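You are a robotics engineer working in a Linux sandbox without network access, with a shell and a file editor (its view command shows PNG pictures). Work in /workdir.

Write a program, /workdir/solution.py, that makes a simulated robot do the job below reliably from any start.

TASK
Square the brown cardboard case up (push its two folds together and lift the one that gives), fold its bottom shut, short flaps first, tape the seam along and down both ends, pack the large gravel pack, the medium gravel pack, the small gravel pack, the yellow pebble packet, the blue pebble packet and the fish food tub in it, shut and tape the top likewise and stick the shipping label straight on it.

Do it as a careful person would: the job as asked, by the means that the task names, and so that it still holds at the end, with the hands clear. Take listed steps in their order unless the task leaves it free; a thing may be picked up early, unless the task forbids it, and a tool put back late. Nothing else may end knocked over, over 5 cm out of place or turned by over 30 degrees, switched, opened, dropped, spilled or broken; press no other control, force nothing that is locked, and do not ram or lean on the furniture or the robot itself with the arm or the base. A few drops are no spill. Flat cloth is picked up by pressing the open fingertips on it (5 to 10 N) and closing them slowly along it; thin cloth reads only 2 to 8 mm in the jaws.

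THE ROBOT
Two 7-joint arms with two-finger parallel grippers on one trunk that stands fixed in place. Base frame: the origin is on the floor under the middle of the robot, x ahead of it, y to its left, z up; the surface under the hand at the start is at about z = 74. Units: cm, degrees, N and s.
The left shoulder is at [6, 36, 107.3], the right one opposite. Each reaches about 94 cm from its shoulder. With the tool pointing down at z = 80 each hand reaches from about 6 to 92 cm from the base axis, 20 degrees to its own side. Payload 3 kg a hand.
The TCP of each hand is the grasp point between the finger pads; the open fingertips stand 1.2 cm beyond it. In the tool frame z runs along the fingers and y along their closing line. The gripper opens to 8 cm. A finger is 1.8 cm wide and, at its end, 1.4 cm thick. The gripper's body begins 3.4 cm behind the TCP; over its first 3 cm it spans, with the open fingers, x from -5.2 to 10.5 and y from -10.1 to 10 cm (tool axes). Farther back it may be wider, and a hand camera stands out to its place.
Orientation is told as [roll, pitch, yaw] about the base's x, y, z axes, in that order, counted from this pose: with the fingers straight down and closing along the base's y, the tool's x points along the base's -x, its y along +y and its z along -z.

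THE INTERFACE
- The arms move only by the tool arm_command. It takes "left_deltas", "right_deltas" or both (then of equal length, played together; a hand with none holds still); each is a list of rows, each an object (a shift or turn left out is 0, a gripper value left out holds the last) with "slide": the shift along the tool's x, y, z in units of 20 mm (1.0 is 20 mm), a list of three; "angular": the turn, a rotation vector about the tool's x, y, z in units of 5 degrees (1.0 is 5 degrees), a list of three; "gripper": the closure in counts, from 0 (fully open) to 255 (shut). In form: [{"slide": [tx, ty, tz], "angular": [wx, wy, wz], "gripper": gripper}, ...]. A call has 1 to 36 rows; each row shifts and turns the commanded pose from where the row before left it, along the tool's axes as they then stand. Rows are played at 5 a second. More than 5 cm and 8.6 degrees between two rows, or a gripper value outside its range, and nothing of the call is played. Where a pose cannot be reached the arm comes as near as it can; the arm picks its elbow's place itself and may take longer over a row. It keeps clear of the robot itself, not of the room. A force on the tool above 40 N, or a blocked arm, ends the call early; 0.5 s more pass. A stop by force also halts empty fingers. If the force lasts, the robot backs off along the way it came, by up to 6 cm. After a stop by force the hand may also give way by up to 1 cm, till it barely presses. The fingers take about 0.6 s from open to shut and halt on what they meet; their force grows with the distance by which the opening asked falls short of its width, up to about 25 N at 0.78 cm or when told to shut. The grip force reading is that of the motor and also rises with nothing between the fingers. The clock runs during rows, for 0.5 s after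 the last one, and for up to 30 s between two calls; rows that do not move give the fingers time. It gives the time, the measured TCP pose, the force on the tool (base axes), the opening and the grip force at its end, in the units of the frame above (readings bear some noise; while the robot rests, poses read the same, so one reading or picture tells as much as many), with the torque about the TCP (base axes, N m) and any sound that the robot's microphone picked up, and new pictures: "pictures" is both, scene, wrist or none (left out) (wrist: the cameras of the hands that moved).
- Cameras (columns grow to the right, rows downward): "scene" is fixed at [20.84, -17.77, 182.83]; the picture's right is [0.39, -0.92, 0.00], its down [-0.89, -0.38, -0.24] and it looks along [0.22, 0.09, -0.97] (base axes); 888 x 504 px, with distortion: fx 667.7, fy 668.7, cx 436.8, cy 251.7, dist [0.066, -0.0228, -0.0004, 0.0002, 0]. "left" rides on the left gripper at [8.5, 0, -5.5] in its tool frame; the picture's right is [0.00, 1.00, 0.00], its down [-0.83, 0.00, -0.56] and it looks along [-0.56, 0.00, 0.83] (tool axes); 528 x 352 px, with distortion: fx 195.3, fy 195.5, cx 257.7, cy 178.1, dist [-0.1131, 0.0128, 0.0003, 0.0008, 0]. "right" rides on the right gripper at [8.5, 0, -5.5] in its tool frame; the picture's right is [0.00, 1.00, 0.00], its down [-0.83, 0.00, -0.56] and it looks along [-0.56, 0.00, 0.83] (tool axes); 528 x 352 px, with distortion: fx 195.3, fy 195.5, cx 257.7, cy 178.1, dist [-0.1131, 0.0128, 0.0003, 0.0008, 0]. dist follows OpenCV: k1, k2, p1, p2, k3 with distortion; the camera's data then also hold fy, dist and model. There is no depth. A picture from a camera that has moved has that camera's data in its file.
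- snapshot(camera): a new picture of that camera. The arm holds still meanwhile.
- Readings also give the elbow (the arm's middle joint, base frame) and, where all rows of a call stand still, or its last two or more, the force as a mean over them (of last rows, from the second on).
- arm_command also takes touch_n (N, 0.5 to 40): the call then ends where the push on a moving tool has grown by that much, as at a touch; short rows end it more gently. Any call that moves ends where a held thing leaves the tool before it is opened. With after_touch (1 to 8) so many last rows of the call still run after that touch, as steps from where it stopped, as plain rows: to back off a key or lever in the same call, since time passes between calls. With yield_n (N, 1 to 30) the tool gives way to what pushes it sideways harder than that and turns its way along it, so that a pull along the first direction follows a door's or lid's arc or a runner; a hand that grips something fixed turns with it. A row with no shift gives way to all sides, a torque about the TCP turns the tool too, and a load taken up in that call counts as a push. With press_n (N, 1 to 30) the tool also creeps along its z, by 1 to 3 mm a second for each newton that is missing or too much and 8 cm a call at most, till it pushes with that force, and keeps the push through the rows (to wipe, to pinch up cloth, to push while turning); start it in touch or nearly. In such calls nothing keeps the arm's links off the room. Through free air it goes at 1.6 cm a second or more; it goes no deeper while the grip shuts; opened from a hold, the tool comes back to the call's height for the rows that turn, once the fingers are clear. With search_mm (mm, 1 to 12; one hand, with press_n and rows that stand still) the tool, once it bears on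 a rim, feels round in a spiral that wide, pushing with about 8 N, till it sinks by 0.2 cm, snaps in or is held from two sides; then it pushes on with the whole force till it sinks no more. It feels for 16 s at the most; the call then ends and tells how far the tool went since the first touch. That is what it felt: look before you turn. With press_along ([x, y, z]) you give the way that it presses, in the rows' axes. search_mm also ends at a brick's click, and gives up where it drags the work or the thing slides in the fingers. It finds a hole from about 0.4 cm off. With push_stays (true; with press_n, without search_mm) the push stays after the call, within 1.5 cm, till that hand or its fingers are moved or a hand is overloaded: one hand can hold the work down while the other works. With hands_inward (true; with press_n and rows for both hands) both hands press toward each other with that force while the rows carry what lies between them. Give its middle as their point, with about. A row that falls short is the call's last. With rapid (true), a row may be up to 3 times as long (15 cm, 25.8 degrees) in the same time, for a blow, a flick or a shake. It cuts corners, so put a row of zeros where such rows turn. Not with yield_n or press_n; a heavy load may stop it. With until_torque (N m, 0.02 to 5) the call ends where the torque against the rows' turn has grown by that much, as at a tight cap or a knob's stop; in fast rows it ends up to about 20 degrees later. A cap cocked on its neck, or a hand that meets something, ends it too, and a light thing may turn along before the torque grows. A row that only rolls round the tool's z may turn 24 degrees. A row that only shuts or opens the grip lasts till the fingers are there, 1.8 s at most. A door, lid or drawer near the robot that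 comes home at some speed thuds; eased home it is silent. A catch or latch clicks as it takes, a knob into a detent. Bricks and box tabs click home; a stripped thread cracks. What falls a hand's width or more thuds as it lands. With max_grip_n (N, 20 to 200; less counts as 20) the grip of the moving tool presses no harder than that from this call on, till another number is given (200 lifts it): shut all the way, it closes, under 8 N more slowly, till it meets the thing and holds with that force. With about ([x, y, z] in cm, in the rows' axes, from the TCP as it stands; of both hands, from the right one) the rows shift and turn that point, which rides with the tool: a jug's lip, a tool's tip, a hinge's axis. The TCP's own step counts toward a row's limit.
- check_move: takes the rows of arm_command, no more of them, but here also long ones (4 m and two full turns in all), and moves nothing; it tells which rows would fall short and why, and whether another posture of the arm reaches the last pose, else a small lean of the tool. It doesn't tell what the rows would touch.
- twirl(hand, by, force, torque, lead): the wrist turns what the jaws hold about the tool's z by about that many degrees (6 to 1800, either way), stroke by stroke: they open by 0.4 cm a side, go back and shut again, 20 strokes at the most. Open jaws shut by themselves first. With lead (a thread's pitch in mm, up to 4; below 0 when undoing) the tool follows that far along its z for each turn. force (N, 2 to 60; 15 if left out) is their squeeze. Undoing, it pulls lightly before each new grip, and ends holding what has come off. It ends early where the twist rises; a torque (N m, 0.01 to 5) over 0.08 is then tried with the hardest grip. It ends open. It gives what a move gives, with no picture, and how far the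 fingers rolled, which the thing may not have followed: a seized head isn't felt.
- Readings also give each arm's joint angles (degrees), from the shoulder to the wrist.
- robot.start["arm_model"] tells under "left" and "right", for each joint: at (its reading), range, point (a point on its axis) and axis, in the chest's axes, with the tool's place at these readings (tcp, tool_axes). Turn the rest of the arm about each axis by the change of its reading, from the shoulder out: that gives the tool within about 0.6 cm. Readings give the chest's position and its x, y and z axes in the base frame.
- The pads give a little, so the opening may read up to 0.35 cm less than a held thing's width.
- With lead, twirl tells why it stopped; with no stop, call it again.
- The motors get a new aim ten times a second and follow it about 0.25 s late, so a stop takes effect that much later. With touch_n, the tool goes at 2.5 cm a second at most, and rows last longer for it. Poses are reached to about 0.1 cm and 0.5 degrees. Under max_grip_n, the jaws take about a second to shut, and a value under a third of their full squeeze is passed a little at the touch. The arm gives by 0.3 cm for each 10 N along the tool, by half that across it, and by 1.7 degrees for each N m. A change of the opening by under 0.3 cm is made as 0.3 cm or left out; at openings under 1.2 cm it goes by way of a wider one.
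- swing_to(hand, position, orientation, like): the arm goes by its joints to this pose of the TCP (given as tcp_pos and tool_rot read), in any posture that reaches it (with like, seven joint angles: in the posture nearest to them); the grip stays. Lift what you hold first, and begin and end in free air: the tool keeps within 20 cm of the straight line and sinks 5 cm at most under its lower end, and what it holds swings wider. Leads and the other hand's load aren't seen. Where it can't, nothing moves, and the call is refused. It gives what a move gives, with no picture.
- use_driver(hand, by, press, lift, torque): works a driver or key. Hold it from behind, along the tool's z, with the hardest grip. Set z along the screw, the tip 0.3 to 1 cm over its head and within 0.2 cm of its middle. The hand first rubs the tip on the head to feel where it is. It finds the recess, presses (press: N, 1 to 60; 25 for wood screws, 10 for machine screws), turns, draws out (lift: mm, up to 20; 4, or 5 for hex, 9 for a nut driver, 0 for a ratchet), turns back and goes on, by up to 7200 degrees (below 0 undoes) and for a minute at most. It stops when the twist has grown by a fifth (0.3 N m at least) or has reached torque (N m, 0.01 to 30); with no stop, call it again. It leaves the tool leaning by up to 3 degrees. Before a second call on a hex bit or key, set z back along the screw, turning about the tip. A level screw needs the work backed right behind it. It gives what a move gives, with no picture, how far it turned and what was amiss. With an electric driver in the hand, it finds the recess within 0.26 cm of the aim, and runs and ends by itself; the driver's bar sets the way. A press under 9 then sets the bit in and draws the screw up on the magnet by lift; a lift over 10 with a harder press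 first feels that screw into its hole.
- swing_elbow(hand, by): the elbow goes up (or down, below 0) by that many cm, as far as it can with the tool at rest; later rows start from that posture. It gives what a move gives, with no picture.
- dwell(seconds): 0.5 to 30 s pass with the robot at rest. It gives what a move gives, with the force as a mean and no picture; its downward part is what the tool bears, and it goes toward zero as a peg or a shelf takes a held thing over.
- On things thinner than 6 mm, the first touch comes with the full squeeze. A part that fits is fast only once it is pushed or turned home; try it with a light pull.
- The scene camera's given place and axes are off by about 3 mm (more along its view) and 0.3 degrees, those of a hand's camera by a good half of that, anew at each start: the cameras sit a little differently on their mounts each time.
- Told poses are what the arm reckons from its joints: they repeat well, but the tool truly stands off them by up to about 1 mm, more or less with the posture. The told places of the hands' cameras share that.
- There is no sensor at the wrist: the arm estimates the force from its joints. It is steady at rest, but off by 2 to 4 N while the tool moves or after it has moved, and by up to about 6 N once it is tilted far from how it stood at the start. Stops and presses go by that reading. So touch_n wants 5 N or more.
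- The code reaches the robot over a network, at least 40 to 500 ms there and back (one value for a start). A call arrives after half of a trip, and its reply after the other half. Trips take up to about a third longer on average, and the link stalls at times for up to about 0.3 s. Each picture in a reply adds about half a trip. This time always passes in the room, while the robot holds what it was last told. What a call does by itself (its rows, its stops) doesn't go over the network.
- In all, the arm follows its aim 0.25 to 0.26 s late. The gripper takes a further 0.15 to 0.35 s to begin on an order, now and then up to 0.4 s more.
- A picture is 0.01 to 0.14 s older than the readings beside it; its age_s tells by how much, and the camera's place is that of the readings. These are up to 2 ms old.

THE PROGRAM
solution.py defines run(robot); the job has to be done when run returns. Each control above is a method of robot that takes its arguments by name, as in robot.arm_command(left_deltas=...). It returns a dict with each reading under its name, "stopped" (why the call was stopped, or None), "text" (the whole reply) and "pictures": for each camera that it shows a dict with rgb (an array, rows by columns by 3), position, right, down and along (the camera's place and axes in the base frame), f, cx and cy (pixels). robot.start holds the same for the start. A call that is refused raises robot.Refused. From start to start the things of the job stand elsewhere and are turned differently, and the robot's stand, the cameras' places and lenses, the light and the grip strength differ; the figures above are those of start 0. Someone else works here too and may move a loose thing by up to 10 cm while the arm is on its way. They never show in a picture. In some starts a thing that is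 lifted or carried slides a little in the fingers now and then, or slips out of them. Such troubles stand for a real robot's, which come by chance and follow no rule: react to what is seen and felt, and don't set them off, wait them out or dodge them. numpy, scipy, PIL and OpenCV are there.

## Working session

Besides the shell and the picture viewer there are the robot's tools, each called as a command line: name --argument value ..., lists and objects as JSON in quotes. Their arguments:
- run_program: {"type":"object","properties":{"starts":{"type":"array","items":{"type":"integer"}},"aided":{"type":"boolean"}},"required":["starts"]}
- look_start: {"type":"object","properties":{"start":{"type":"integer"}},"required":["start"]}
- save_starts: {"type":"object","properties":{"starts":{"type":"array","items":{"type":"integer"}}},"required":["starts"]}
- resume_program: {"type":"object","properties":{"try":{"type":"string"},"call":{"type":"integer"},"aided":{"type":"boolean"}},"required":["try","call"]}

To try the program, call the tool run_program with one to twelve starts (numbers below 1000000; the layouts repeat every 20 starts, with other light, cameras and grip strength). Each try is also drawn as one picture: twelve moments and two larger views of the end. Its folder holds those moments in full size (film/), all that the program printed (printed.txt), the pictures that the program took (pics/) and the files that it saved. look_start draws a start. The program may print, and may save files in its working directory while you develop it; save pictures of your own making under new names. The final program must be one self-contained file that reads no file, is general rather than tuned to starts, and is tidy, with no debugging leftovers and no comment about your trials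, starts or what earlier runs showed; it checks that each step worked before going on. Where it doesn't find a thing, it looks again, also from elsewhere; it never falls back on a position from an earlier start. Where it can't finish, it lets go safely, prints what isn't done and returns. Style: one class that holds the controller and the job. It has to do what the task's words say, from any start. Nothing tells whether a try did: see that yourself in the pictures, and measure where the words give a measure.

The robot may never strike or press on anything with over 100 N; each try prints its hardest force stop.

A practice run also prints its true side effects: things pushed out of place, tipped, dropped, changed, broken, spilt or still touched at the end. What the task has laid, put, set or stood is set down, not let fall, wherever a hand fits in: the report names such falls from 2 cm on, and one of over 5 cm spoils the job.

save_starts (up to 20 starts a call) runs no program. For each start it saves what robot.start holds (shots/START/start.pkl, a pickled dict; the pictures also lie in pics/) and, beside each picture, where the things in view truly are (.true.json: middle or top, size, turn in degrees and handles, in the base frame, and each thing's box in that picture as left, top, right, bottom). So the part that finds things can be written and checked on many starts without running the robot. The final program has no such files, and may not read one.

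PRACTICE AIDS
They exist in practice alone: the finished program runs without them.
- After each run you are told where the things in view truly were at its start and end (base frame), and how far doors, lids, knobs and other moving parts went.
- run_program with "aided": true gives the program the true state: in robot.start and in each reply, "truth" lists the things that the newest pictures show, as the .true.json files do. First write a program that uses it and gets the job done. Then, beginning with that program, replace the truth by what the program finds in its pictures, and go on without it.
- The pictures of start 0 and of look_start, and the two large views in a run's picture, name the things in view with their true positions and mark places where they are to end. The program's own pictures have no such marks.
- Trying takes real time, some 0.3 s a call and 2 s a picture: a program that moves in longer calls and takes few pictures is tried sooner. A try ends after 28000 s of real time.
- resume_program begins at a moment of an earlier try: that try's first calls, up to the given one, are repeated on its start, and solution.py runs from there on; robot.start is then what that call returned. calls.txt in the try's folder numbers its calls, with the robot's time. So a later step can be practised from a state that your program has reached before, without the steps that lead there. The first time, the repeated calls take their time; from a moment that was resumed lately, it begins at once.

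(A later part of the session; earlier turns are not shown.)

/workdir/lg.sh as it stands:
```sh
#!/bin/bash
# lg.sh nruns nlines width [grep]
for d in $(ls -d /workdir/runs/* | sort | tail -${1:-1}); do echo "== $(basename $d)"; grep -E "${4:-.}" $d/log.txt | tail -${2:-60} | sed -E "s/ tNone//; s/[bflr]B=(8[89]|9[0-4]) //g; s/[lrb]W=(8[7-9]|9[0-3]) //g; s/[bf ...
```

```bash
cd /workdir; ./lg.sh 4 50 210 | grep -vE "^c[0-9]+ (flat case|tape gun).*q0.[5-7]"
```

```text
== 086_start13
survey edge 34.0 (36.8) flat (0.0 0.2 0.6) gun (nan nan nan) label (-0.2 -0.1 0.6) (-0.0 0.0 0.6) (-0.2 0.1 1.0) (-0.3 0.1 0.4) (-0.2 0.1 -0.4) (-0.2 0.1 0.4) (0.0 0.2 -28.8) bench (52.8 -21.0 0.0)
c64 case(53.6 -25.8 -0.2 -0.0)  err(0.2 -0.0 -0.2) q0.81 lW=90
c83 case(53.2 -20.9 0.2 1.1)  err(0.3 0.0 0.2) q0.81 lW=89
c111 case(53.3 -20.8 -1.0 2.8)  err(0.2 0.0 -0.6) q0.76 bB=53 fB=52 rB=91
c124 confirm tape gun (0.1 0.5 2.2) q0.30 err (0.4 0.1 0.3)
Trying again, as the tape gun is no longer where it was.
c137 confirm tape gun (0.2 0.5 2.1) q0.33 err (0.3 0.1 0.1)
Trying again, as the tape gun is no longer where it was.
c150 confirm tape gun (0.1 0.5 2.4) q0.30 err (0.4 0.1 0.0)
Trying again, as the tape gun is no longer where it was.
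c163 confirm tape gun (0.0 0.5 2.5) q0.30 err (0.4 0.1 -0.1)
Trying again, as the tape gun is no longer where it was.
c176 confirm tape gun (0.1 0.5 2.5) q0.34 err (0.4 0.1 -0.1)
Trying again, as the tape gun is no longer where it was.
c189 confirm tape gun (0.1 0.5 2.2) q0.32 err (0.4 0.1 0.1)
Trying again, as the tape gun is no longer where it was.
c202 confirm tape gun (0.1 0.4 1.9) q0.32 err (0.3 0.1 0.4)
confirm  flat 0.6/0.69 tape 0.5/0.30 tape 0.5/0.33 tape 0.5/0.30 tape 0.5/0.30 tape 0.5/0.34 tape 0.5/0.32 tape 0.4/0.32
ABORT the tape gun is no longer where it was ['do_bottom:1274', 'seal:1087', 'use_gun:1072', 'retry:536', 'use:1055', 'take_gun:950', 'confirm:624']
  truth abort t=364 rB=91
== 086_start15
survey edge 23.8 (23.8) flat (-0.1 -0.0 -0.1) gun (nan nan nan) label (-0.4 -0.1 -0.4) (-0.0 0.1 1.6) (-0.1 0.0 -0.2) (-0.2 0.1 1.1) (-0.1 0.1 -3.5) (-0.2 0.1 2.5) (0.1 -0.0 -33.2) bench (46.0 -31.1 0.0)
c51 case(43.2 -34.2 -0.5 -0.6)  err(-0.1 -0.0 -0.0) q0.81 lW=90
c70 case(46.0 -31.1 0.2 1.8)  err(-0.0 -0.1 0.2) q0.82 lW=88
c98 case(45.9 -31.1 -0.7 1.3)  err(-0.1 -0.1 -0.2) q0.77 bB=53 fB=52 rB=92
c167 case(46.2 -31.0 0.8 -0.1)  err(-0.1 -0.1 0.1) q0.80 bB=86 rB=92
Tape: 0.0 cm of the seam are bare, and it runs 6.8 and 6.5 cm down the ends.
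c186 case(45.9 -31.3 0.3 1.5)  err(-0.2 -0.0 0.3) q0.83 rB=91
c205 case(46.2 -31.2 -0.2 1.7)  err(0.2 -0.1 0.3) q0.72 lW=89
c232 case(46.6 -31.5 0.6 1.8)  err(0.8 -0.3 0.3) q0.51 bT=-51 fT=-69 lT=-61 rT=-62
c252 large err(0.1 0.1 0.9) in(-1.4 -7.6 3.1) t4
c266 medium err(0.1 0.1 0.5) in(0.2 7.2 2.7) t4
c280 small err(0.1 0.1 0.2) in(0.7 0.2 2.1) t4
c284 confirm yellow pebble packet (-0.4 1.2 0.3) q0.30 err (26.3 3.5 24.7)
pick:1134 L(59.3 16.3 82.2) F(-1 3 6) w6.50 R(29.9 -62.1 116.0) F(1 1 0) lT=-61 rT=-61 c285 TROUBLE stopped in row 2 (left hand): the force on the tool passed its limit at 50 N (the readings are from after the 
    q (-2 31 23 117 -22 43 -28) (-14 -42 -25 140 -17 80 -31) []
Trying again, as stopped in row 2 (left hand): the force on the tool passed its limit at 50 N (the readings are from after the stop).
pick:1129 L(59.1 16.1 82.3) F(-1 2 1) w6.50 R(29.9 -62.0 116.0) F(1 1 1) lT=-61 rT=-61 c290 TROUBLE stopped in row 6 (left hand): the force on the tool passed its limit at 51 N (the readings are from after the 
    q (0 30 22 118 -25 42 -24) (-14 -42 -25 140 -17 80 -31) []
Trying again, as stopped in row 6 (left hand): the force on the tool passed its limit at 51 N (the readings are from after the stop).
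pick:1129 L(59.0 16.0 82.3) F(0 2 0) w6.47 R(29.9 -62.1 116.0) F(0 1 1) lT=-61 rT=-61 c295 TROUBLE stopped in row 6 (left hand): the force on the tool passed its limit at 56 N (the readings are from after the s
    q (1 30 21 118 -24 42 -24) (-14 -42 -25 140 -17 80 -31) []
Trying again, as stopped in row 6 (left hand): the force on the tool passed its limit at 56 N (the readings are from after the stop).
pick:1129 L(59.0 16.3 82.3) F(0 3 1) w6.47 R(29.9 -62.0 116.0) F(1 2 1) bT=-51 lT=-61 rT=-61 c300 TROUBLE stopped in row 6 (left hand): the force on the tool passed its limit at 57 N (the readings are from afte
    q (1 30 20 118 -23 42 -26) (-14 -42 -25 140 -17 80 -31) []
Trying again, as stopped in row 6 (left hand): the force on the tool passed its limit at 57 N (the readings are from after the stop).
pick:1129 L(59.0 15.9 82.3) F(0 0 0) w6.47 R(29.9 -62.1 116.0) F(1 1 1) lT=-61 rT=-61 c305 TROUBLE stopped in row 6 (left hand): the force on the tool passed its limit at 52 N (the readings are from after the s
    q (2 30 20 118 -23 42 -25) (-14 -42 -25 140 -17 80 -31) []
confirm  flat 0.4/0.74 tape 0.5/0.37 larg 0.0/0.47 medi 0.2/0.53 smal 0.0/0.58 yell 1.2/0.30
ABORT stopped in row 6 (left hand): the force on the tool passed its limit at 52 N (the readings are from after the stop) ['do_pack:1284', 'pack:1373', 'pack:1174', 'retry:536', 'once:1171', 'pick:1129', 'go:48
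  truth abort t=628 lT=-61 rT=-61
== 086_start8
survey edge 43.8 (43.8) flat (0.0 0.1 0.4) gun (nan nan nan) label (-0.1 -0.2 4.2) (-0.2 -0.1 0.1) (-0.2 -0.1 0.1) (-0.2 -0.2 0.5) (-0.1 0.1 -3.6) (-0.1 -0.0 -0.8) (0.3 0.0 8.5) bench (52.8 -21.0 0.0)
c54 case(55.1 -25.9 0.5 1.2)  err(0.1 -0.3 0.7) q0.74 lW=90
c73 case(53.0 -21.2 -0.7 0.5)  err(0.0 -0.2 -0.9) q0.79 lW=90
c101 case(53.0 -21.4 -2.2 2.9)  err(0.0 -0.1 -1.1) q0.78 bB=53 fB=52 rB=92
c114 confirm tape gun (-0.1 0.6 2.1) q0.29 err (0.7 0.1 -0.4)
Trying again, as the tape gun is no longer where it was.
c127 confirm tape gun (0.2 0.6 1.8) q0.30 err (0.6 0.0 -0.4)
Trying again, as the tape gun is no longer where it was.
c140 confirm tape gun (-0.0 0.6 1.8) q0.28 err (0.6 0.0 -0.1)
Trying again, as the tape gun is no longer where it was.
c153 confirm tape gun (-0.2 0.5 2.4) q0.26 err (0.6 0.1 -0.6)
Trying again, as the tape gun is no longer where it was.
c166 confirm tape gun (-0.1 0.5 2.1) q0.31 err (0.6 0.0 -0.6)
Trying again, as the tape gun is no longer where it was.
c179 confirm tape gun (-0.2 0.4 1.6) q0.31 err (0.8 0.2 -0.2)
Trying again, as the tape gun is no longer where it was.
c192 confirm tape gun (-0.2 0.6 2.2) q0.32 err (0.6 0.0 -0.7)
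confirm  flat 0.4/0.67 tape 0.6/0.29 tape 0.6/0.30 tape 0.6/0.28 tape 0.6/0.26 tape 0.5/0.31 tape 0.5/0.31 tape 0.6/0.32
ABORT the tape gun is no longer where it was ['do_bottom:1274', 'seal:1087', 'use_gun:1072', 'retry:536', 'use:1055', 'take_gun:950', 'confirm:624']
  truth abort t=408 rB=92
== 086_start9
survey edge 43.8 (43.8) flat (0.1 -0.1 -0.2) gun (nan nan nan) label (-0.5 -0.6 3.3) (-0.1 -0.1 2.0) (-0.2 -0.1 -1.0) (-0.1 -0.1 0.6) (-0.1 -0.0 -1.2) (-0.1 -0.0 0.5) (0.5 -0.0 -22.2) bench (52.8 -21.0 0.0)
c66 case(55.3 -25.7 -0.1 -2.6)  err(0.1 -0.2 -0.1) q0.82 lW=92
c85 case(52.9 -21.1 -0.3 0.2)  err(0.1 -0.2 -0.3) q0.85 lW=90
c113 case(52.9 -21.2 -0.9 2.1)  err(0.0 -0.2 0.0) q0.79 bB=53 fB=52 rB=94
c199 case(55.2 -19.3 11.2 1.5)  err(0.1 -0.2 -0.2) q0.78 bB=87 rB=94
Tape: 0.0 cm of the seam are bare, and it runs 7.0 and 4.5 cm down the ends.
c211 confirm tape gun (0.1 0.5 1.7) q0.33 err (0.1 -0.2 -0.3)
Trying again, as the tape gun is no longer where it was.
run_tape:1029 L(53.8 -11.9 116.5) F(1 0 0) R(58.8 -42.1 114.1) F(0 -1 -3) w2.20 bB=87 gun(3.3 1.8 0.1)t79 c229 TROUBLE the right hand fell short of its aim
    q (-13 22 65 95 -12 58 -27) (-4 56 -4 27 -3 161 -43) []
Trying again, as the right hand fell short of its aim.
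let_go_ri:1076 L(53.8 -11.8 125.5) F(2 0 0) R(58.7 -42.0 114.2) F(0 -1 -2) w2.20 bB=87 gun(3.3 1.7 0.1)t80 c232 TROUBLE the right hand fell short of its aim
    q (-9 22 64 81 -11 71 -26) (-3 56 -6 28 -2 161 -44) []
Trying again, as the right hand fell short of its aim.
let_go_ri:1076 L(53.7 -11.9 134.5) F(2 -1 -1) R(58.5 -42.1 114.6) F(0 -1 -3) w2.20 bB=87 gun(3.3 1.7 0.1)t80 c235 TROUBLE the right hand fell short of its aim
    q (4 28 60 58 -17 88 -24) (-2 56 -8 26 -1 162 -45) []
Trying again, as the right hand fell short of its aim.
recover:1067 L(53.7 -11.8 138.6) F(0 0 0) R(58.5 -42.0 114.6) F(0 -1 -2) w2.20 bB=87 gun(3.2 1.8 0.1)t80 c237 TROUBLE the left hand fell short of its aim
    q (24 38 51 28 -24 104 -25) (-2 56 -8 27 -1 162 -45) []
Trying again, as the left hand fell short of its aim.
recover:1067 L(53.5 -11.7 139.0) F(0 2 -1) R(58.5 -42.0 114.6) F(0 -1 -2) w2.20 bB=87 gun(3.2 1.7 0.1)t80 c239 TROUBLE the left hand fell short of its aim
    q (25 36 46 28 -20 104 -26) (-2 56 -8 27 -1 162 -45) []
Trying again, as the left hand fell short of its aim.
recover:1067 L(53.4 -11.7 139.1) F(1 1 0) R(58.5 -42.0 114.6) F(0 -1 -2) w2.20 bB=87 gun(3.2 1.8 0.1)t80 c241 TROUBLE the left hand fell short of its aim
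    q (28 37 43 25 -18 105 -27) (-2 56 -8 27 -1 162 -45) []
confirm  flat 0.4/0.69 tape 0.4/0.39 tape 0.5/0.33 tape 0.4/0.36
ABORT the left hand fell short of its aim ['do_bottom:1274', 'seal:1090', 'use_gun:1072', 'retry:535', 'recover:1067', 'shift:489', 'go:481']
  truth abort t=467 bB=87 gun(3.2 1.8 0.1)t80
```

```bash
cd /workdir && ls src && wc -l src/* && cat mk.sh lg.sh && cat src/a_head.py src/ab_see.py
```

```text
a_head.py
ab_see.py
b_ctrl.py
c_look.py
d_square.py
dev.py
f_flaps.py
g_tape.py
h_pack.py
i_label.py
j_job.py
x1.py
x10.py
x11.py
x12.py
x13.py
x14.py
x15.py
x2.py
x3.py
x4.py
x5.py
x6.py
x7.py
x8.py
x9.py
xall.py
   99 src/a_head.py
  292 src/ab_see.py
  149 src/b_ctrl.py
  127 src/c_look.py
  107 src/d_square.py
  153 src/dev.py
  112 src/f_flaps.py
  209 src/g_tape.py
   80 src/h_pack.py
   54 src/i_label.py
   89 src/j_job.py
   32 src/x1.py
   20 src/x10.py
   10 src/x11.py
    5 src/x12.py
   24 src/x13.py
   22 src/x14.py
    3 src/x15.py
   16 src/x2.py
   14 src/x3.py
    3 src/x4.py
   27 src/x5.py
   10 src/x6.py
   12 src/x7.py
    4 src/x8.py
   11 src/x9.py
    5 src/xall.py
 1689 total
#!/bin/bash
# mk.sh x1.py : dev build
cd /workdir/src; cat a_head.py ab_see.py [b-k]_*.py dev.py "$@" > /workdir/solution.py; python3 -c "import ast;ast.parse(open('/workdir/solution.py').read())"
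#!/bin/bash
# lg.sh nruns nlines width [grep]
for d in $(ls -d /workdir/runs/* | sort | tail -${1:-1}); do echo "== $(basename $d)"; grep -E "${4:-.}" $d/log.txt | tail -${2:-60} | sed -E "s/ tNone//; s/[bflr]B=(8[89]|9[0-4]) //g; s/[lrb]W=(8[7-9]|9[0-3]) //g; s/[bflr]T=-?[12] //g" | cut -c1-${3:-200}; tail -4 $d/printed.txt 2>/dev/null | cut -c1-200; done
"""Make up a cardboard case, pack it, tape it and label it with a two-armed robot.

Units are cm, degrees, N and s. A pose is a pair (position, rotation matrix of the tool).
A site is (x, y, yaw): a frame that lies on the table top.
"""
import contextlib
import functools
import itertools
import math

import cv2
import numpy as np
from scipy.optimize import minimize
from scipy.spatial.transform import Rotation

TABLE = 74.0
DOWN = np.diag([-1.0, 1.0, -1.0])   # the tool with its fingers straight down
SIDES = (('left', 1), ('right', -1))
OPEN, SHUT = 0, 255
TIP = 1.2                           # the fingertips' distance beyond the TCP
HALF_LENGTH, HALF_WIDTH, HEIGHT = 12.3, 8.3, 10.3   # the made-up case, outside
TRAY_FLOOR = 0.4
LABEL = (9.6, 6.4)
FEEDER_TOP = 7.5


class Trouble(Exception):
    """A step of the job did not work."""


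class Short(Trouble):
    """An arm could not reach its aim."""


def vec(*a):
    return np.array(a, float)


def unit(v):
    return np.asarray(v, float) / np.linalg.norm(v)


def sin(a):
    return math.sin(math.radians(a))


def cos(a):
    return math.cos(math.radians(a))


def tan(a):
    return math.tan(math.radians(a))


def rx(a):
    return np.array([[1, 0, 0], [0, cos(a), -sin(a)], [0, sin(a), cos(a)]])


def ry(a):
    return np.array([[cos(a), 0, sin(a)], [0, 1, 0], [-sin(a), 0, cos(a)]])


def rz(a):
    return np.array([[cos(a), -sin(a), 0], [sin(a), cos(a), 0], [0, 0, 1]])


def ramp(t, a, b):
    return min(1.0, max(0.0, (t - a) / (b - a)))


def wrap(a, period=360):
    return (a + period / 2) % period - period / 2


def angle_between(a, b):
    return math.degrees(Rotation.from_matrix(a.T @ b).magnitude())


def world(site, p):
    """A point given in a site's frame, in the base frame."""
    return vec(site[0], site[1], TABLE) + rz(site[2]) @ np.asarray(p, float)


def local(site, p):
    return rz(-site[2]) @ (np.asarray(p, float) - vec(site[0], site[1], TABLE))


def tool_at(site, p, rot, point=(0, 0, 0)):
    """The pose that puts a point of the tool at p, with p and rot given in a site's frame."""
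    return world(site, np.asarray(p, float) - rot @ np.asarray(point, float)), rz(site[2]) @ rot


def closure(opening):
    return round(255 * (1 - min(opening, 8.0) / 8))


def moved(pose, *shift):
    return pose[0] + vec(*shift), pose[1]

# ---- shapes: lists of convex parts, each given by its corners ----

def block(xs, ys, zs):
    return np.array(list(itertools.product(xs, ys, zs)), float)


def drum(x, y, radius, zs):
    return np.array([(x + radius * cos(a), y + radius * sin(a), z) for a in range(0, 360, 20) for z in zs])


def placed(site, parts):
    turn, origin = rz(site[2]).T, vec(site[0], site[1], TABLE)
    return [part @ turn + origin for part in parts]


def case_shape(turns, bottom, top, shear=0.0):
    """The case after so many quarter turns about its length (0: upright, 2: bottom up).
    bottom and top are the angles of the short and the long flaps, 90 when shut."""
    x, y, z = HALF_WIDTH - 0.1, HALF_LENGTH - 0.1, 5.0
    parts = [block((-x, x), (-y, y), (-z,))] if bottom[1] > 80 else []
    for s in (1, -1):
        parts += [block((s * x,), (-y, y), (-z, z)), block((-x, x), (s * y,), (-z, z))]
        for end, (short, long) in ((1, top), (-1, bottom)):
            parts.append(np.array([(u, s * (y - r * sin(short)), end * (z - 0.3 + r * cos(short)))
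                                   for u in (0.2 - x, x - 0.2) for r in (0, 8)]))
            parts.append(np.array([(s * (x - r * sin(long)), v, end * (z + r * cos(long)))
                                   for v in (0.2 - y, y - 0.2) for r in (0, 8)]))
    turn = ry(90 * turns) @ np.array([[cos(shear), 0, 0], [sin(shear), 1, 0], [0, 0, 1]])
    return [part @ turn.T + vec(0, 0, MIDDLE[turns]) for part in parts]


def pillow(size):
    """A pack with rounded edges that lies on the tray."""
    ball = np.array([p / np.linalg.norm(p) for p in block(*[(-1, 0, 1)] * 3) if p.any()])
    core = block(*[(1 - side / 2, side / 2 - 1) for side in size]) + vec(0, 0, TRAY_FLOOR + size[2] / 2)
    return [(core[:, None] + ball).reshape(-1, 3)]


MIDDLE = (5.15, 8.3, 13.0, 8.3)     # the height of the case's middle after 0 to 3 quarter turns
FLAT = [block((-13, 13), (-40.35, -0.15), (0.1, 0.6))]     # from the middle of its left fold
GUN = [block((-15.3, -1), (-2.85, -0.55), (1.5, 4.3)), drum(3.8, 0.85, 5.35, (0.5, 5.3))]
FEEDER = [block((-2.4, 9.4), (-6, 6), (0, FEEDER_TOP - 0.1))]   # from the middle of the label on it


# How the tape gun can rest: its roll about the handle, its pitch and the height of its middle. It belongs in the first.
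STANCES = ((0, 0, 2.9), (180, 0, 2.9), (90, -6.6, 4.6), (-90, -20, 4.8), (-90, 48, 8.7))


def gun_at(site, stance):
    """The coloured parts of the tape gun, and the plate that hides some of them when it is upturned."""
    roll, pitch, height = stance
    plate = [np.array([(-3.7, -3.2, 0), (-3.7, 2, 0), (6.8, 2, 0), (14.2, -5.2, 0), (4.4, -5.4, 0)])] * (roll == 180)
    parts = GUN + [drum(14.1, -5.05, 1.2, (0.5, 5.3))] * (abs(roll) == 90)
    return tuple(placed(site, [(part - vec(0, 0, 2.9)) @ (ry(pitch) @ rx(roll)).T + vec(0, 0, height) for part in group])
                 for group in (parts, plate))


def label_shape(z):
    return [block((-LABEL[0] / 2, LABEL[0] / 2), (-LABEL[1] / 2, LABEL[1] / 2), (z,))]


def feeder_at(site):
    return placed(site, FEEDER), placed(site, label_shape(FEEDER_TOP))


# ---- vision ----
# A view is a picture without its distortion. Its tone holds, per pixel, how much redder, bluer and
# brighter than the table it is (as logarithms). Evidence is a map from -1 (not the thing) to 1 (the thing).

def make_view(picture, pose, opening):
    lens = np.array([[picture['f'], 0, picture['cx']], [0, picture['fy'], picture['cy']], [0, 0, 1]])
    plain, size = np.array([[200, 0, 360], [0, 200, 225], [0, 0, 1.0]]), (720, 450)
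    maps = cv2.initUndistortRectifyMap(lens, np.array(picture['dist']), None, plain, size, cv2.CV_32FC1)
    rgb = np.log(cv2.remap(cv2.GaussianBlur(picture['rgb'].astype(np.float32), (0, 0), 0.6), *maps, cv2.INTER_LINEAR) + 3)
    view = {'eye': vec(*picture['position']), 'lens': plain @ np.array([picture[k] for k in ('right', 'down', 'along')]),
            'tone': np.dstack([rgb[..., 0] - rgb[..., 1], rgb[..., 2] - rgb[..., 1], rgb[..., 1]]),
            'seen': cv2.remap(np.ones(picture['rgb'].shape[:2], np.float32), *maps, cv2.INTER_LINEAR) > 0.99}
    hand = [block((-2.2, 2.2), (-11, 11), (-3.5, -5))]
    for s in (1, -1):
        inner = s * (opening / 2 - 0.2)
        hand.append(np.vstack([block((-1.0, 1.1), (inner, inner + s * 1.8), (-1.2, 1.3)),
                               block((-1.0, 1.1), (inner + s * 0.6, inner + s * 3.2), (-3.4,))]))
    view['seen'] &= outline(view, [part @ pose[1].T + pose[0] for part in hand]) == 0
    return view


def pixels(view, points):
    p = (np.asarray(points, float) - view['eye']) @ view['lens'].T
    return p[..., :2] / np.maximum(p[..., 2:], 0.5)


def at_height(view, pixel, z):
    ray = np.linalg.solve(view['lens'], vec(*pixel, 1))
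    return view['eye'] + ray * (TABLE + z - view['eye'][2]) / min(ray[2], -1e-3)


def outline(view, parts, holes=()):
    """The mask of the pixels that the parts cover."""
    mask = np.zeros(view['seen'].shape, np.uint8)
    for value, group in ((1, parts), (0, holes)):
        for points in group:
            cv2.fillConvexPoly(mask, cv2.convexHull(np.int32(np.round(16 * pixels(view, points)))), value, shift=4)
    return mask


def sample(view, image, points):
    """The image's values at points in the room; nan where they are not seen."""
    uv = np.float32(pixels(view, points))
    values = cv2.remap(image, uv[..., 0], uv[..., 1], cv2.INTER_LINEAR)
    values[cv2.remap(np.uint8(view['seen']), uv[..., 0], uv[..., 1], cv2.INTER_NEAREST) == 0] = np.nan
    return values


def table_tone(view):
    """The table is the least warm of the large bright areas on the bench."""
    tones = view['tone'][view['seen'] & (outline(view, placed((0, 0, 0), [block((42, 68), (-66, 36), (0,))])) > 0)]
    tones = tones[tones[:, 2] > np.percentile(tones[:, 2], 30)]
    warmth = tones[:, 0] - tones[:, 1]
    return np.median(tones[abs(warmth - np.percentile(warmth, 25)) < 0.1], axis=0)


def table_edge(views):
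    """The x at which the tone changes most, all along the bench."""
    xs = np.arange(18, 55, 0.25)
    points = np.array([[(x, y, TABLE) for x in xs] for y in range(-70, 36)])
    tone = np.vstack([sample(view, view['tone'], points) for view in views])
    step = sum(tone[:, 8 - k:len(xs) - k] - tone[:, k:len(xs) - 8 + k] for k in range(4)) * (4, 4, 1)
    strength = [np.linalg.norm(np.median(s[np.isfinite(s[:, 0])], axis=0)) if np.isfinite(s[:, 0]).sum() > 60 else 0
                for s in step.transpose(1, 0, 2)]
    return xs[4 + int(np.argmax(strength))]


def tape_lengths(views, site, top):
    """How much of the seam is bare, and how far the tape runs down the left and the right end."""
    def taped(views, line):
        across = np.array([-5, -4, -1.4, -0.8, 0.8, 1.4, 4, 5])[:, None, None] * vec(1, 0, 0)
        points = placed(site, [line + across])[0]
        tone = np.ma.masked_invalid([sample(view, view['tone'], points) for view in views])
        redder, _, brighter = (tone[:, 2:6].mean(axis=1) - tone[:, [0, 1, 6, 7]].mean(axis=1)).mean(axis=0).filled(1).T
        return (redder > 0.025) & (redder + 0.5 * np.maximum(brighter, 0) > 0.055)

    bare = 0.5 * np.sum(~taped(views, np.array([(0, y, top) for y in np.arange(-11.5, 11.6, 0.5)])))
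    depths = np.arange(1, 7, 0.25)
    legs = [taped([view], np.array([(0, s * HALF_LENGTH, top - d) for d in depths])) for view, s in zip(views, (1, -1))]
    return bare, [1 + 0.25 * leg.sum() for leg in legs]


def gun_sag(view, pose):
    """How far the nose of the held tape gun hangs under its line. The gun pivots on its handle's end,
    so the lower rim of its roll moves along an arc. None if the roll is not seen on that arc."""
    dips = np.arange(-8, 24, 0.2)
    arc = np.array([ry(dip) @ vec(13.5, 6.3, -3.8) + vec(-10.3, 0, 1.4) for dip in dips])
    tone = sample(view, view['tone'], (arc @ (pose[1] @ DOWN @ ry(21)).T + pose[0])[None])[0]
    roll = tone[:, 0] - tone[:, 1] > 0.45
    ends = np.flatnonzero(roll[:-1] & ~roll[1:])
    return 27.6 * sin(dips[ends[0]]) if len(ends) else None


def above(values, level, softness):
    return np.clip((values - level) / softness, -1, 1)


def card(tone):
    return np.minimum(above(tone[..., 0] - tone[..., 1], 0.22, 0.15), above(-tone[..., 1], 0.05, 0.05))


def dark(tone):
    return above(-tone[..., 2], 0.7, 0.3)


def black(tone):
    tint = np.abs(cv2.GaussianBlur(tone, (0, 0), 1.5)[..., :2]).max(axis=-1)
    return np.minimum(above(-np.exp(tone[..., 2]), -0.56, 0.36), above(-tint, -0.3, 0.08))


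def white(tone):
    return above(tone[..., 1] - tone[..., 0], -0.2, 0.1)


def vivid(tone):
    return np.maximum(above(tone[..., 0] - tone[..., 1], 0.62, 0.15), above(tone[..., 1] - tone[..., 0], 0.45, 0.3))


def yellow(tone):
    fine, coarse = (cv2.GaussianBlur(tone[..., 0] - tone[..., 1], (0, 0), blur) for blur in (1.2, 3))
    return np.minimum(above(fine, 0.1, 0.11), above(-coarse, -0.36, 0.05))


def blue(tone):
    return above(cv2.GaussianBlur(tone[..., 1], (0, 0), 1.0), 0.17, 0.08)


def red(tone):
    return np.minimum(above(tone[..., 0], 0.45, 0.2), above(-tone[..., 1], -0.08, 0.05))


def weigh(views, colour):
    return [(view, np.float32(colour(view['tone']) * view['seen'])) for view in views]


def support(evidence, shape):
    """How much evidence the shape covers. A shape is a list of parts, or parts and holes."""
    parts, holes = shape if isinstance(shape, tuple) else (shape, ())
    total = 0.0
    for view, weights in evidence:
        mask = outline(view, parts, holes)
        total += cv2.mean(weights, mask)[0] * cv2.countNonZero(mask)
    return total


def match(evidence, shape, band):
    """From 0 to 1: how well the shape's outline follows an edge of the evidence."""
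    parts, holes = shape if isinstance(shape, tuple) else (shape, ())
    inner, outer, brush = [], [], np.ones((2 * band + 1,) * 2, np.uint8)
    for view, weights in evidence:
        mask = outline(view, parts, holes)
        inner.append(weights[(mask > cv2.erode(mask, brush)) & view['seen']])
        outer.append(weights[(mask < cv2.dilate(mask, brush)) & view['seen']])
    inner, outer = np.concatenate(inner), np.concatenate(outer)
    return (inner.mean() - outer.mean()) / 2 if min(len(inner), len(outer)) > 50 else 0.0


def climb(score, guess, steps, spans=()):
    """The parameters near the guess with the highest score, and that score. With spans, a grid
    of so many steps to each side is searched first."""
    guess, steps = np.array(guess, float), np.array(steps, float)

    def cost(offset):
        return -score(guess + steps * offset)

    spans = list(spans) + [0] * (len(steps) - len(spans))
    best = np.array(min(itertools.product(*[range(-n, n + 1) for n in spans]), key=cost), float)
    for size in (1.0, 0.2):
        simplex = np.vstack([best, best + size * np.eye(len(best))])
        best = minimize(cost, best, method='Nelder-Mead',
                        options={'initial_simplex': simplex, 'xatol': 0.02, 'fatol': 1e9, 'maxfev': 300}).x
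    return guess + steps * best, -cost(best)


def fit(evidence, shape, guess, steps, spans=(), band=4):
    """The parameters for which shape(parameters) covers the evidence best, and how well it then matches."""
    found, _ = climb(lambda p: support(evidence, shape(p)), guess, steps, spans)
    return found, match(evidence, shape(found), band)


def contrast(view, weights, corners):
    """From 0 to 1: how much higher the evidence is just inside a convex thing's outline than just outside."""
    hull = cv2.convexHull(np.float32(pixels(view, corners)))[:, 0]
    hull = np.vstack([hull, hull[:1]])
    run = np.append(0, np.cumsum(np.linalg.norm(np.diff(hull, axis=0), axis=1)))
    rim = np.column_stack([np.interp(np.arange(60) * run[-1] / 60, run, c) for c in hull.T])
    out = (np.roll(rim, -1, 0) - np.roll(rim, 1, 0))[:, ::-1] * (1, -1)
    out /= np.linalg.norm(out, axis=1, keepdims=True) + 1e-9
    uv = np.float32(rim + vec(-3, -2, -1, 1, 2, 3)[:, None, None] * out * max(1.0, run[-1] / 160))
    values = cv2.remap(weights, uv[..., 0], uv[..., 1], cv2.INTER_LINEAR, borderValue=np.nan)
    return float(np.nansum(values[:3] - values[3:])) / values.size


def search(view, weights, size, xs, ys, count=3):
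    """The likeliest sites of a small thing in a part of the table, each with its contrast."""
    grid = np.meshgrid(np.arange(*xs, 0.25), np.arange(*ys, 0.25), indexing='ij')
    plan = np.nan_to_num(sample(view, weights, np.dstack([*grid, np.full_like(grid[0], TABLE + 0.7 * size[2])])))
    u, v = np.meshgrid(*[np.arange(-8, 8.1, 0.25)] * 2, indexing='ij')
    yaws, scores, shape = range(0, 180, 15), [], goods_shape(size)
    for yaw in yaws:
        beyond = np.maximum(abs(u * cos(yaw) + v * sin(yaw)) - size[0] / 2, abs(v * cos(yaw) - u * sin(yaw)) - size[1] / 2)
        inner, outer = (-1.2 < beyond) & (beyond < 0), (0.2 < beyond) & (beyond < 1.6)
        scores.append(cv2.filter2D(plan, -1, inner / inner.sum() - outer / outer.sum()))
    scores, found = np.array(scores), []
    for _ in range(count):
        k, i, j = np.unravel_index(scores.argmax(), scores.shape)
        scores[:, np.hypot(grid[0] - grid[0][i, j], grid[1] - grid[1][i, j]) < 5] = -2
        found.append(climb(lambda p: contrast(view, weights, placed(p, shape)[0]),
                           (grid[0][i, j], grid[1][i, j], yaws[k]), (0.5, 0.5, 6), (2, 2, 1)))
    return found


# name: size, colour, the hand's pitch and roll in the case, and the place of the TCP there
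GOODS = {
    'large gravel pack': ((10.8, 5.4, 3.9), black, 10, -28, (-0.9, -6.0, 4.9)),
    'medium gravel pack': ((9.2, 5.0, 3.3), black, 24, 31, (0.5, 5.8, 4.8)),
    'small gravel pack': ((7.0, 4.4, 2.8), black, 24, 0, (0.8, 0.0, 3.0)),
    'yellow pebble packet': ((7.6, 4.7, 2.6), yellow, 8, -20, (-0.8, -6.5, 7.6)),
    'blue pebble packet': ((7.6, 4.7, 2.6), blue, 10, 21, (-0.8, 6.2, 7.1)),
    'fish food tub': ((4.8, 4.8, 3.8), red, 15, 0, (0.5, 0.0, 6.3)),
}


def goods_shape(size):
    return [drum(0, 0, size[0] / 2, (TRAY_FLOOR, TRAY_FLOOR + size[2]))] if size[0] == size[1] else pillow(size)
```

```bash
cd /workdir && cat src/b_ctrl.py src/c_look.py
```

```text
class Packer:
    HOME = {'left': (vec(34, 20, 116), DOWN), 'right': (vec(34, -48, 116), DOWN)}
    ALOFT = 116
    EASY = [0, -15, 0, 135, 0, 60, 0]   # a posture far from all joint limits

    def __init__(self, robot):
        self.robot = robot
        self.reply = robot.start
        self.aim = {}
        self.adopt('left', 'right')
        self.table = {}                     # the table's tone in each hand's camera
        self.edge = None                    # the x of the table's near edge
        self.site = self.gun = self.label = None    # where the case, the tape gun and the label were last seen
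        self.bench = self.gun_place = None          # where the case is worked on, and where the gun belongs
        self.case = {'turns': 1, 'bottom': (0, 0), 'top': (0, 0)}
        self.shear = 0.0                    # how far the case's walls are out of square
        self.sag = 0.0                      # how far the held tape gun's nose is out of line
        self.rips = 0                       # how often tape was heard coming off its roll
        self.held = None                    # which of the goods is in the left hand
        self.goods = {}                     # the sites of the goods that are still to be packed

    # ---- controller ----

    def pose(self, hand):
        turn = Rotation.from_euler('xyz', self.reply[hand + '_tool_rot'], degrees=True).as_matrix()
        return vec(*self.reply[hand + '_tcp_pos']), turn @ DOWN

    def force(self, hand):
        return vec(*self.reply[hand + '_contact_force'])

    def width(self, hand):
        return self.reply[hand + '_width']

    def squeeze(self):
        """How hard the hands push toward each other."""
        return np.linalg.norm(self.force('left')[:2] - self.force('right')[:2]) / 2

    def adopt(self, *hands):
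        """Take the measured pose as the commanded one, as the robot does after a stop."""
        for hand in hands:
            self.aim[hand] = self.pose(hand)

    def rows(self, ways, step, turn, grips):
        """Cut the hands' ways into equal numbers of rows."""
        rows = {hand: [] for hand in ways}
        for poses in zip(*ways.values()):
            legs = dict(zip(ways, poses))
            n = max(max(1, math.ceil(np.linalg.norm(p - self.aim[hand][0]) / step),
                        math.ceil(angle_between(self.aim[hand][1], rot) / turn))
                    for hand, (p, rot) in legs.items())
            for hand, (p, rot) in legs.items():
                p0, now = self.aim[hand]
                spin = Rotation.from_matrix(now.T @ rot).as_rotvec() / n
                for _ in range(n):
                    row = {'slide': (now.T @ (p - p0) / n / 2).tolist(),
                           'angular': (np.degrees(spin) / 5).tolist()}
                    if grips.get(hand) is not None:
                        row['gripper'] = int(grips[hand])
                    rows[hand].append(row)
                    now = now @ Rotation.from_rotvec(spin).as_matrix()
                self.aim[hand] = (np.array(p, float), now)
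        return rows

    def move(self, ways, step=4.0, turn=8.0, grips=None, **options):
        """Lead the hands through lists of poses. Tells whether a touch ended the move."""
        rows = self.rows(ways, step, turn, grips or {})
        count = len(next(iter(rows.values())))
        for i in range(0, count, 36):
            self.reply = self.robot.arm_command(
                **{hand + '_deltas': r[i:i + 36] for hand, r in rows.items()}, **options)
            self.rips += sum(line.count('rip') for line in self.reply['text'].split('\n') if line.startswith('heard'))
            why = self.reply['stopped']
            if why:
                if 'touch_n' in options and 'as was asked' in why:
                    self.adopt(*ways)
                    return True
                self.adopt('left', 'right')
                raise Trouble(why.split(';')[0])
        for hand in ways:
            (p, rot), (p1, rot1) = self.pose(hand), self.aim[hand]
            if 'press_n' in options or 'yield_n' in options:
                self.adopt(hand)
            elif np.linalg.norm(p - p1) > 1 + 0.05 * np.linalg.norm(self.force(hand)) or angle_between(rot, rot1) > 6:
                self.adopt(hand)
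                raise Short('the %s hand fell short of its aim' % hand)
        return False

    def go(self, hand, *poses, grip=None, **options):
        return self.move({hand: list(poses)}, grips={hand: grip}, **options)

    def both(self, *pairs, grip=None, **options):
        """Lead both hands through pairs of poses (left, right)."""
        return self.move({'left': [p[0] for p in pairs], 'right': [p[1] for p in pairs]},
                         grips={'left': grip, 'right': grip}, **options)

    def shift(self, hand, *by, **options):
        return self.go(hand, moved(self.aim[hand], *by), **options)

    def grip(self, hand, closure, **options):
        self.reply = self.robot.arm_command(**{hand + '_deltas': [{'gripper': int(closure)}] * 3}, **options)
        return self.width(hand)

    def swing(self, hand, pose, like=None):
        """Take up a posture high above the work, then come down to the pose."""
        if self.aim[hand][0][2] < self.ALOFT - 1:
            with contextlib.suppress(Short):
                self.shift(hand, 0, 0, self.ALOFT - self.aim[hand][0][2])
        angles = Rotation.from_matrix(pose[1] @ DOWN.T).as_euler('xyz', degrees=True)
        shoulder = vec(6, 36 * dict(SIDES)[hand])
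        x, y = shoulder + (pose[0][:2] - shoulder) * min(1.0, 62 / np.linalg.norm(pose[0][:2] - shoulder))
        try:
            self.reply = self.robot.swing_to(hand=hand, position=[x, y, max(pose[0][2], self.ALOFT)],
                                             orientation=angles.tolist(), like=[float(q) for q in like or self.EASY])
        except self.robot.Refused as refusal:
            raise Trouble('the %s arm could not swing: %s' % (hand, refusal)) from refusal
        self.adopt(hand)
        if self.reply['stopped']:
            raise Trouble(self.reply['stopped'].split(';')[0])
        self.go(hand, pose)

    def home(self, *hands):
        for hand in hands or self.HOME:
            self.swing(hand, self.HOME[hand])

    def wait(self, seconds):
        self.reply = self.robot.dwell(seconds=seconds)


    def back_out(self, *hands):
        """Open the hands and lift them clear."""
        for hand in hands:
            self.grip(hand, OPEN)
            with contextlib.suppress(Trouble):
                self.shift(hand, 0, 0, max(2.0, min(14.0, self.ALOFT - self.aim[hand][0][2])), step=2)
            self.adopt(hand)

    @staticmethod
    def retry(step, tries, recover):
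        """Do a step; where it fails, recover and do it again."""
        for attempt in range(tries):
            try:
                if attempt:
                    recover()
                return step()
            except Trouble as trouble:
                if attempt == tries - 1:
                    raise
                print('Trying again, as %s.' % trouble)

    # ---- looking ----

    def picture(self, hand):
        return self.robot.snapshot(camera=hand)['pictures'][hand]

    def look(self, *hands):
        views = []
        for hand in hands:
            view = make_view(self.picture(hand), self.pose(hand), self.width(hand))
            if hand not in self.table:
                self.table[hand] = table_tone(view)
            view['tone'] -= self.table[hand]
            views.append(view)
        return views

    def hover(self, hand, x, y, height):
        """Hold an open hand where its camera has the point (x, y) well in view."""
        self.swing(hand, (vec(x - 2, y, TABLE + height), DOWN))
        if self.width(hand) < 7.5:
            self.grip(hand, OPEN)

    def survey(self):
        """Find the table's edge and the rough places of all things, from high above."""
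        for ahead in (0, 12):
            for hand, (p, _) in self.HOME.items():
                self.hover(hand, p[0] + 2 + ahead, p[1], p[2] - TABLE + ahead / 2)
            views = self.look('left', 'right')
            self.edge = self.edge or table_edge(views)
            self.site, case = fit(weigh(views, card), lambda p: placed(p, FLAT), (52, 0, 0), (5, 5, 12), (4, 4, 2))
            self.gun, gun = fit(weigh(views[1:], vivid), lambda p: placed(p, GUN), (55, -60, 10), (3, 3, 15), (7, 6, 2))
            self.label, label = fit(weigh(views[1:], dark), feeder_at, (70, -50, 0), (3, 3, 10), (6, 5))
            self.goods.update(self.spot_goods(views[0], GOODS, placed(self.site, FLAT), self.site[1] - 5))
            if min(case, gun, label) > 0.3 and len(self.goods) == len(GOODS):
                return
        if min(case, gun, label) <= 0.3 or not self.goods:
            raise Trouble('not all things of the job were found')

    def spot_goods(self, view, names, case, left_of=-80):
        """The sites of those of the named goods that lie free in the view."""
        free = outline(view, case + placed(self.gun, GUN) + placed(self.label, FEEDER))
        free = view['seen'] & (cv2.dilate(free, np.ones((7, 7), np.uint8)) == 0)
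        options = []
        for name in names:
            size, colour = GOODS[name][:2]
            weights = np.float32(np.where(free, colour(view['tone']), np.nan))
            sites = search(view, weights, size, (self.edge, self.edge + 42), (left_of, 50))
            options.append([(name, site, quality - 0.35) for site, quality in sites if quality > 0.35] + [None])
        choices = [[option for option in choice if option] for choice in itertools.product(*options)]
        apart = [choice for choice in choices
                 if all(np.linalg.norm(a[1][:2] - b[1][:2]) > 4.2 for a, b in itertools.combinations(choice, 2))]
        return {name: site for name, site, _ in max(apart, key=lambda choice: sum(option[2] for option in choice))}

    def find(self, what, hands, colour, shapes, guess, stand, least=0.45, band=4):
        """Fit one of several shapes in new pictures, from elsewhere if need be. stand(site, extra) brings the
        cameras over a site. Returns the site, the shape's name and the views, once the thing lies where the
        cameras expected it."""
        def best(steps, spans=()):
            fits = [(*fit(evidence, shape, guess, steps[:len(guess)], spans, band), name) for name, shape in shapes.items()]
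            return max(fits, key=lambda f: f[1])

        extra = 0
        for _ in range(6):
            stand(guess, extra)
            views = self.look(*hands)
            evidence = weigh(views, colour)
            found = best((1.5, 1.5, 4, 4))
            if found[1] < least + 0.1:
                found = max(found, best((3, 3, 15, 4), (8, 8, 12) if extra else (4, 4, 2)), key=lambda f: f[1])
            site, quality, name = found
            if quality < least:
                extra += 5
            elif np.linalg.norm(site[:2] - guess[:2]) < 4:
                return site, name, views
            else:
                guess, extra = site, 0
            if extra > 10:
                break
        raise Trouble('the %s was not seen as it should be' % what)

    def confirm(self, what, hands, colour, shape, site):
        """Look once more just before taking hold of a thing, as someone may have moved it."""
        found, quality = fit(weigh(self.look(*hands), colour), shape, site, (1.5, 1.5, 4), band=9)
        self.same_place(what, site, found, quality > 0.35)

    @staticmethod
    def same_place(what, site, found, seen):
        if not seen or np.linalg.norm(found[:2] - site[:2]) > 1.4:
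            raise Trouble('the %s is no longer where it was' % what)

    def beside(self, x, y, height, extra=0):
        """Hold both cameras above the ends of something that high."""
        for hand, s in SIDES:
            self.hover(hand, x - extra / 2, y + 25 * s, min(height + 22, 44) + extra)

    def find_flat(self):
        def stand(site, extra):
            self.beside(*world(site, (0, -20, 0))[:2], 8, extra)

        self.site = self.find('flat case', ('left', 'right'), card, {0: lambda p: placed(p, FLAT)}, self.site, stand)[0]

    def find_case(self, **state):
        """Find the case, which should now be in this state."""
        self.case.update(state)

        def stand(site, extra):
            self.beside(site[0], site[1], max(part[:, 2].max() for part in case_shape(**self.case)), extra)

        shapes = {0: lambda p: placed(p, case_shape(**self.case, shear=p[3]))}
        found, _, views = self.find('case', ('left', 'right'), card, shapes, vec(*self.site, 0), stand, 0.48, 9)
        self.site, self.shear = found[:3], found[3]
        return views

    def find_gun(self):
        """Find the tape gun. Returns its stance."""
        def stand(site, extra):
            self.hover('right', site[0] - 3 - extra / 2, site[1], 28 + extra)

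        shapes = {stance: functools.partial(gun_at, stance=stance) for stance in STANCES}
        self.gun, stance, _ = self.find('tape gun', ('right',), vivid, shapes, vec(*self.gun), stand, 0.32)
        return stance

    def find_label(self):
        def stand(site, extra):
            self.hover('right', site[0] - 3 - extra / 2, site[1], 26 + extra)

        self.label = self.find('label', ('right',), dark, {0: feeder_at}, self.label, stand, 0.3)[0]
```

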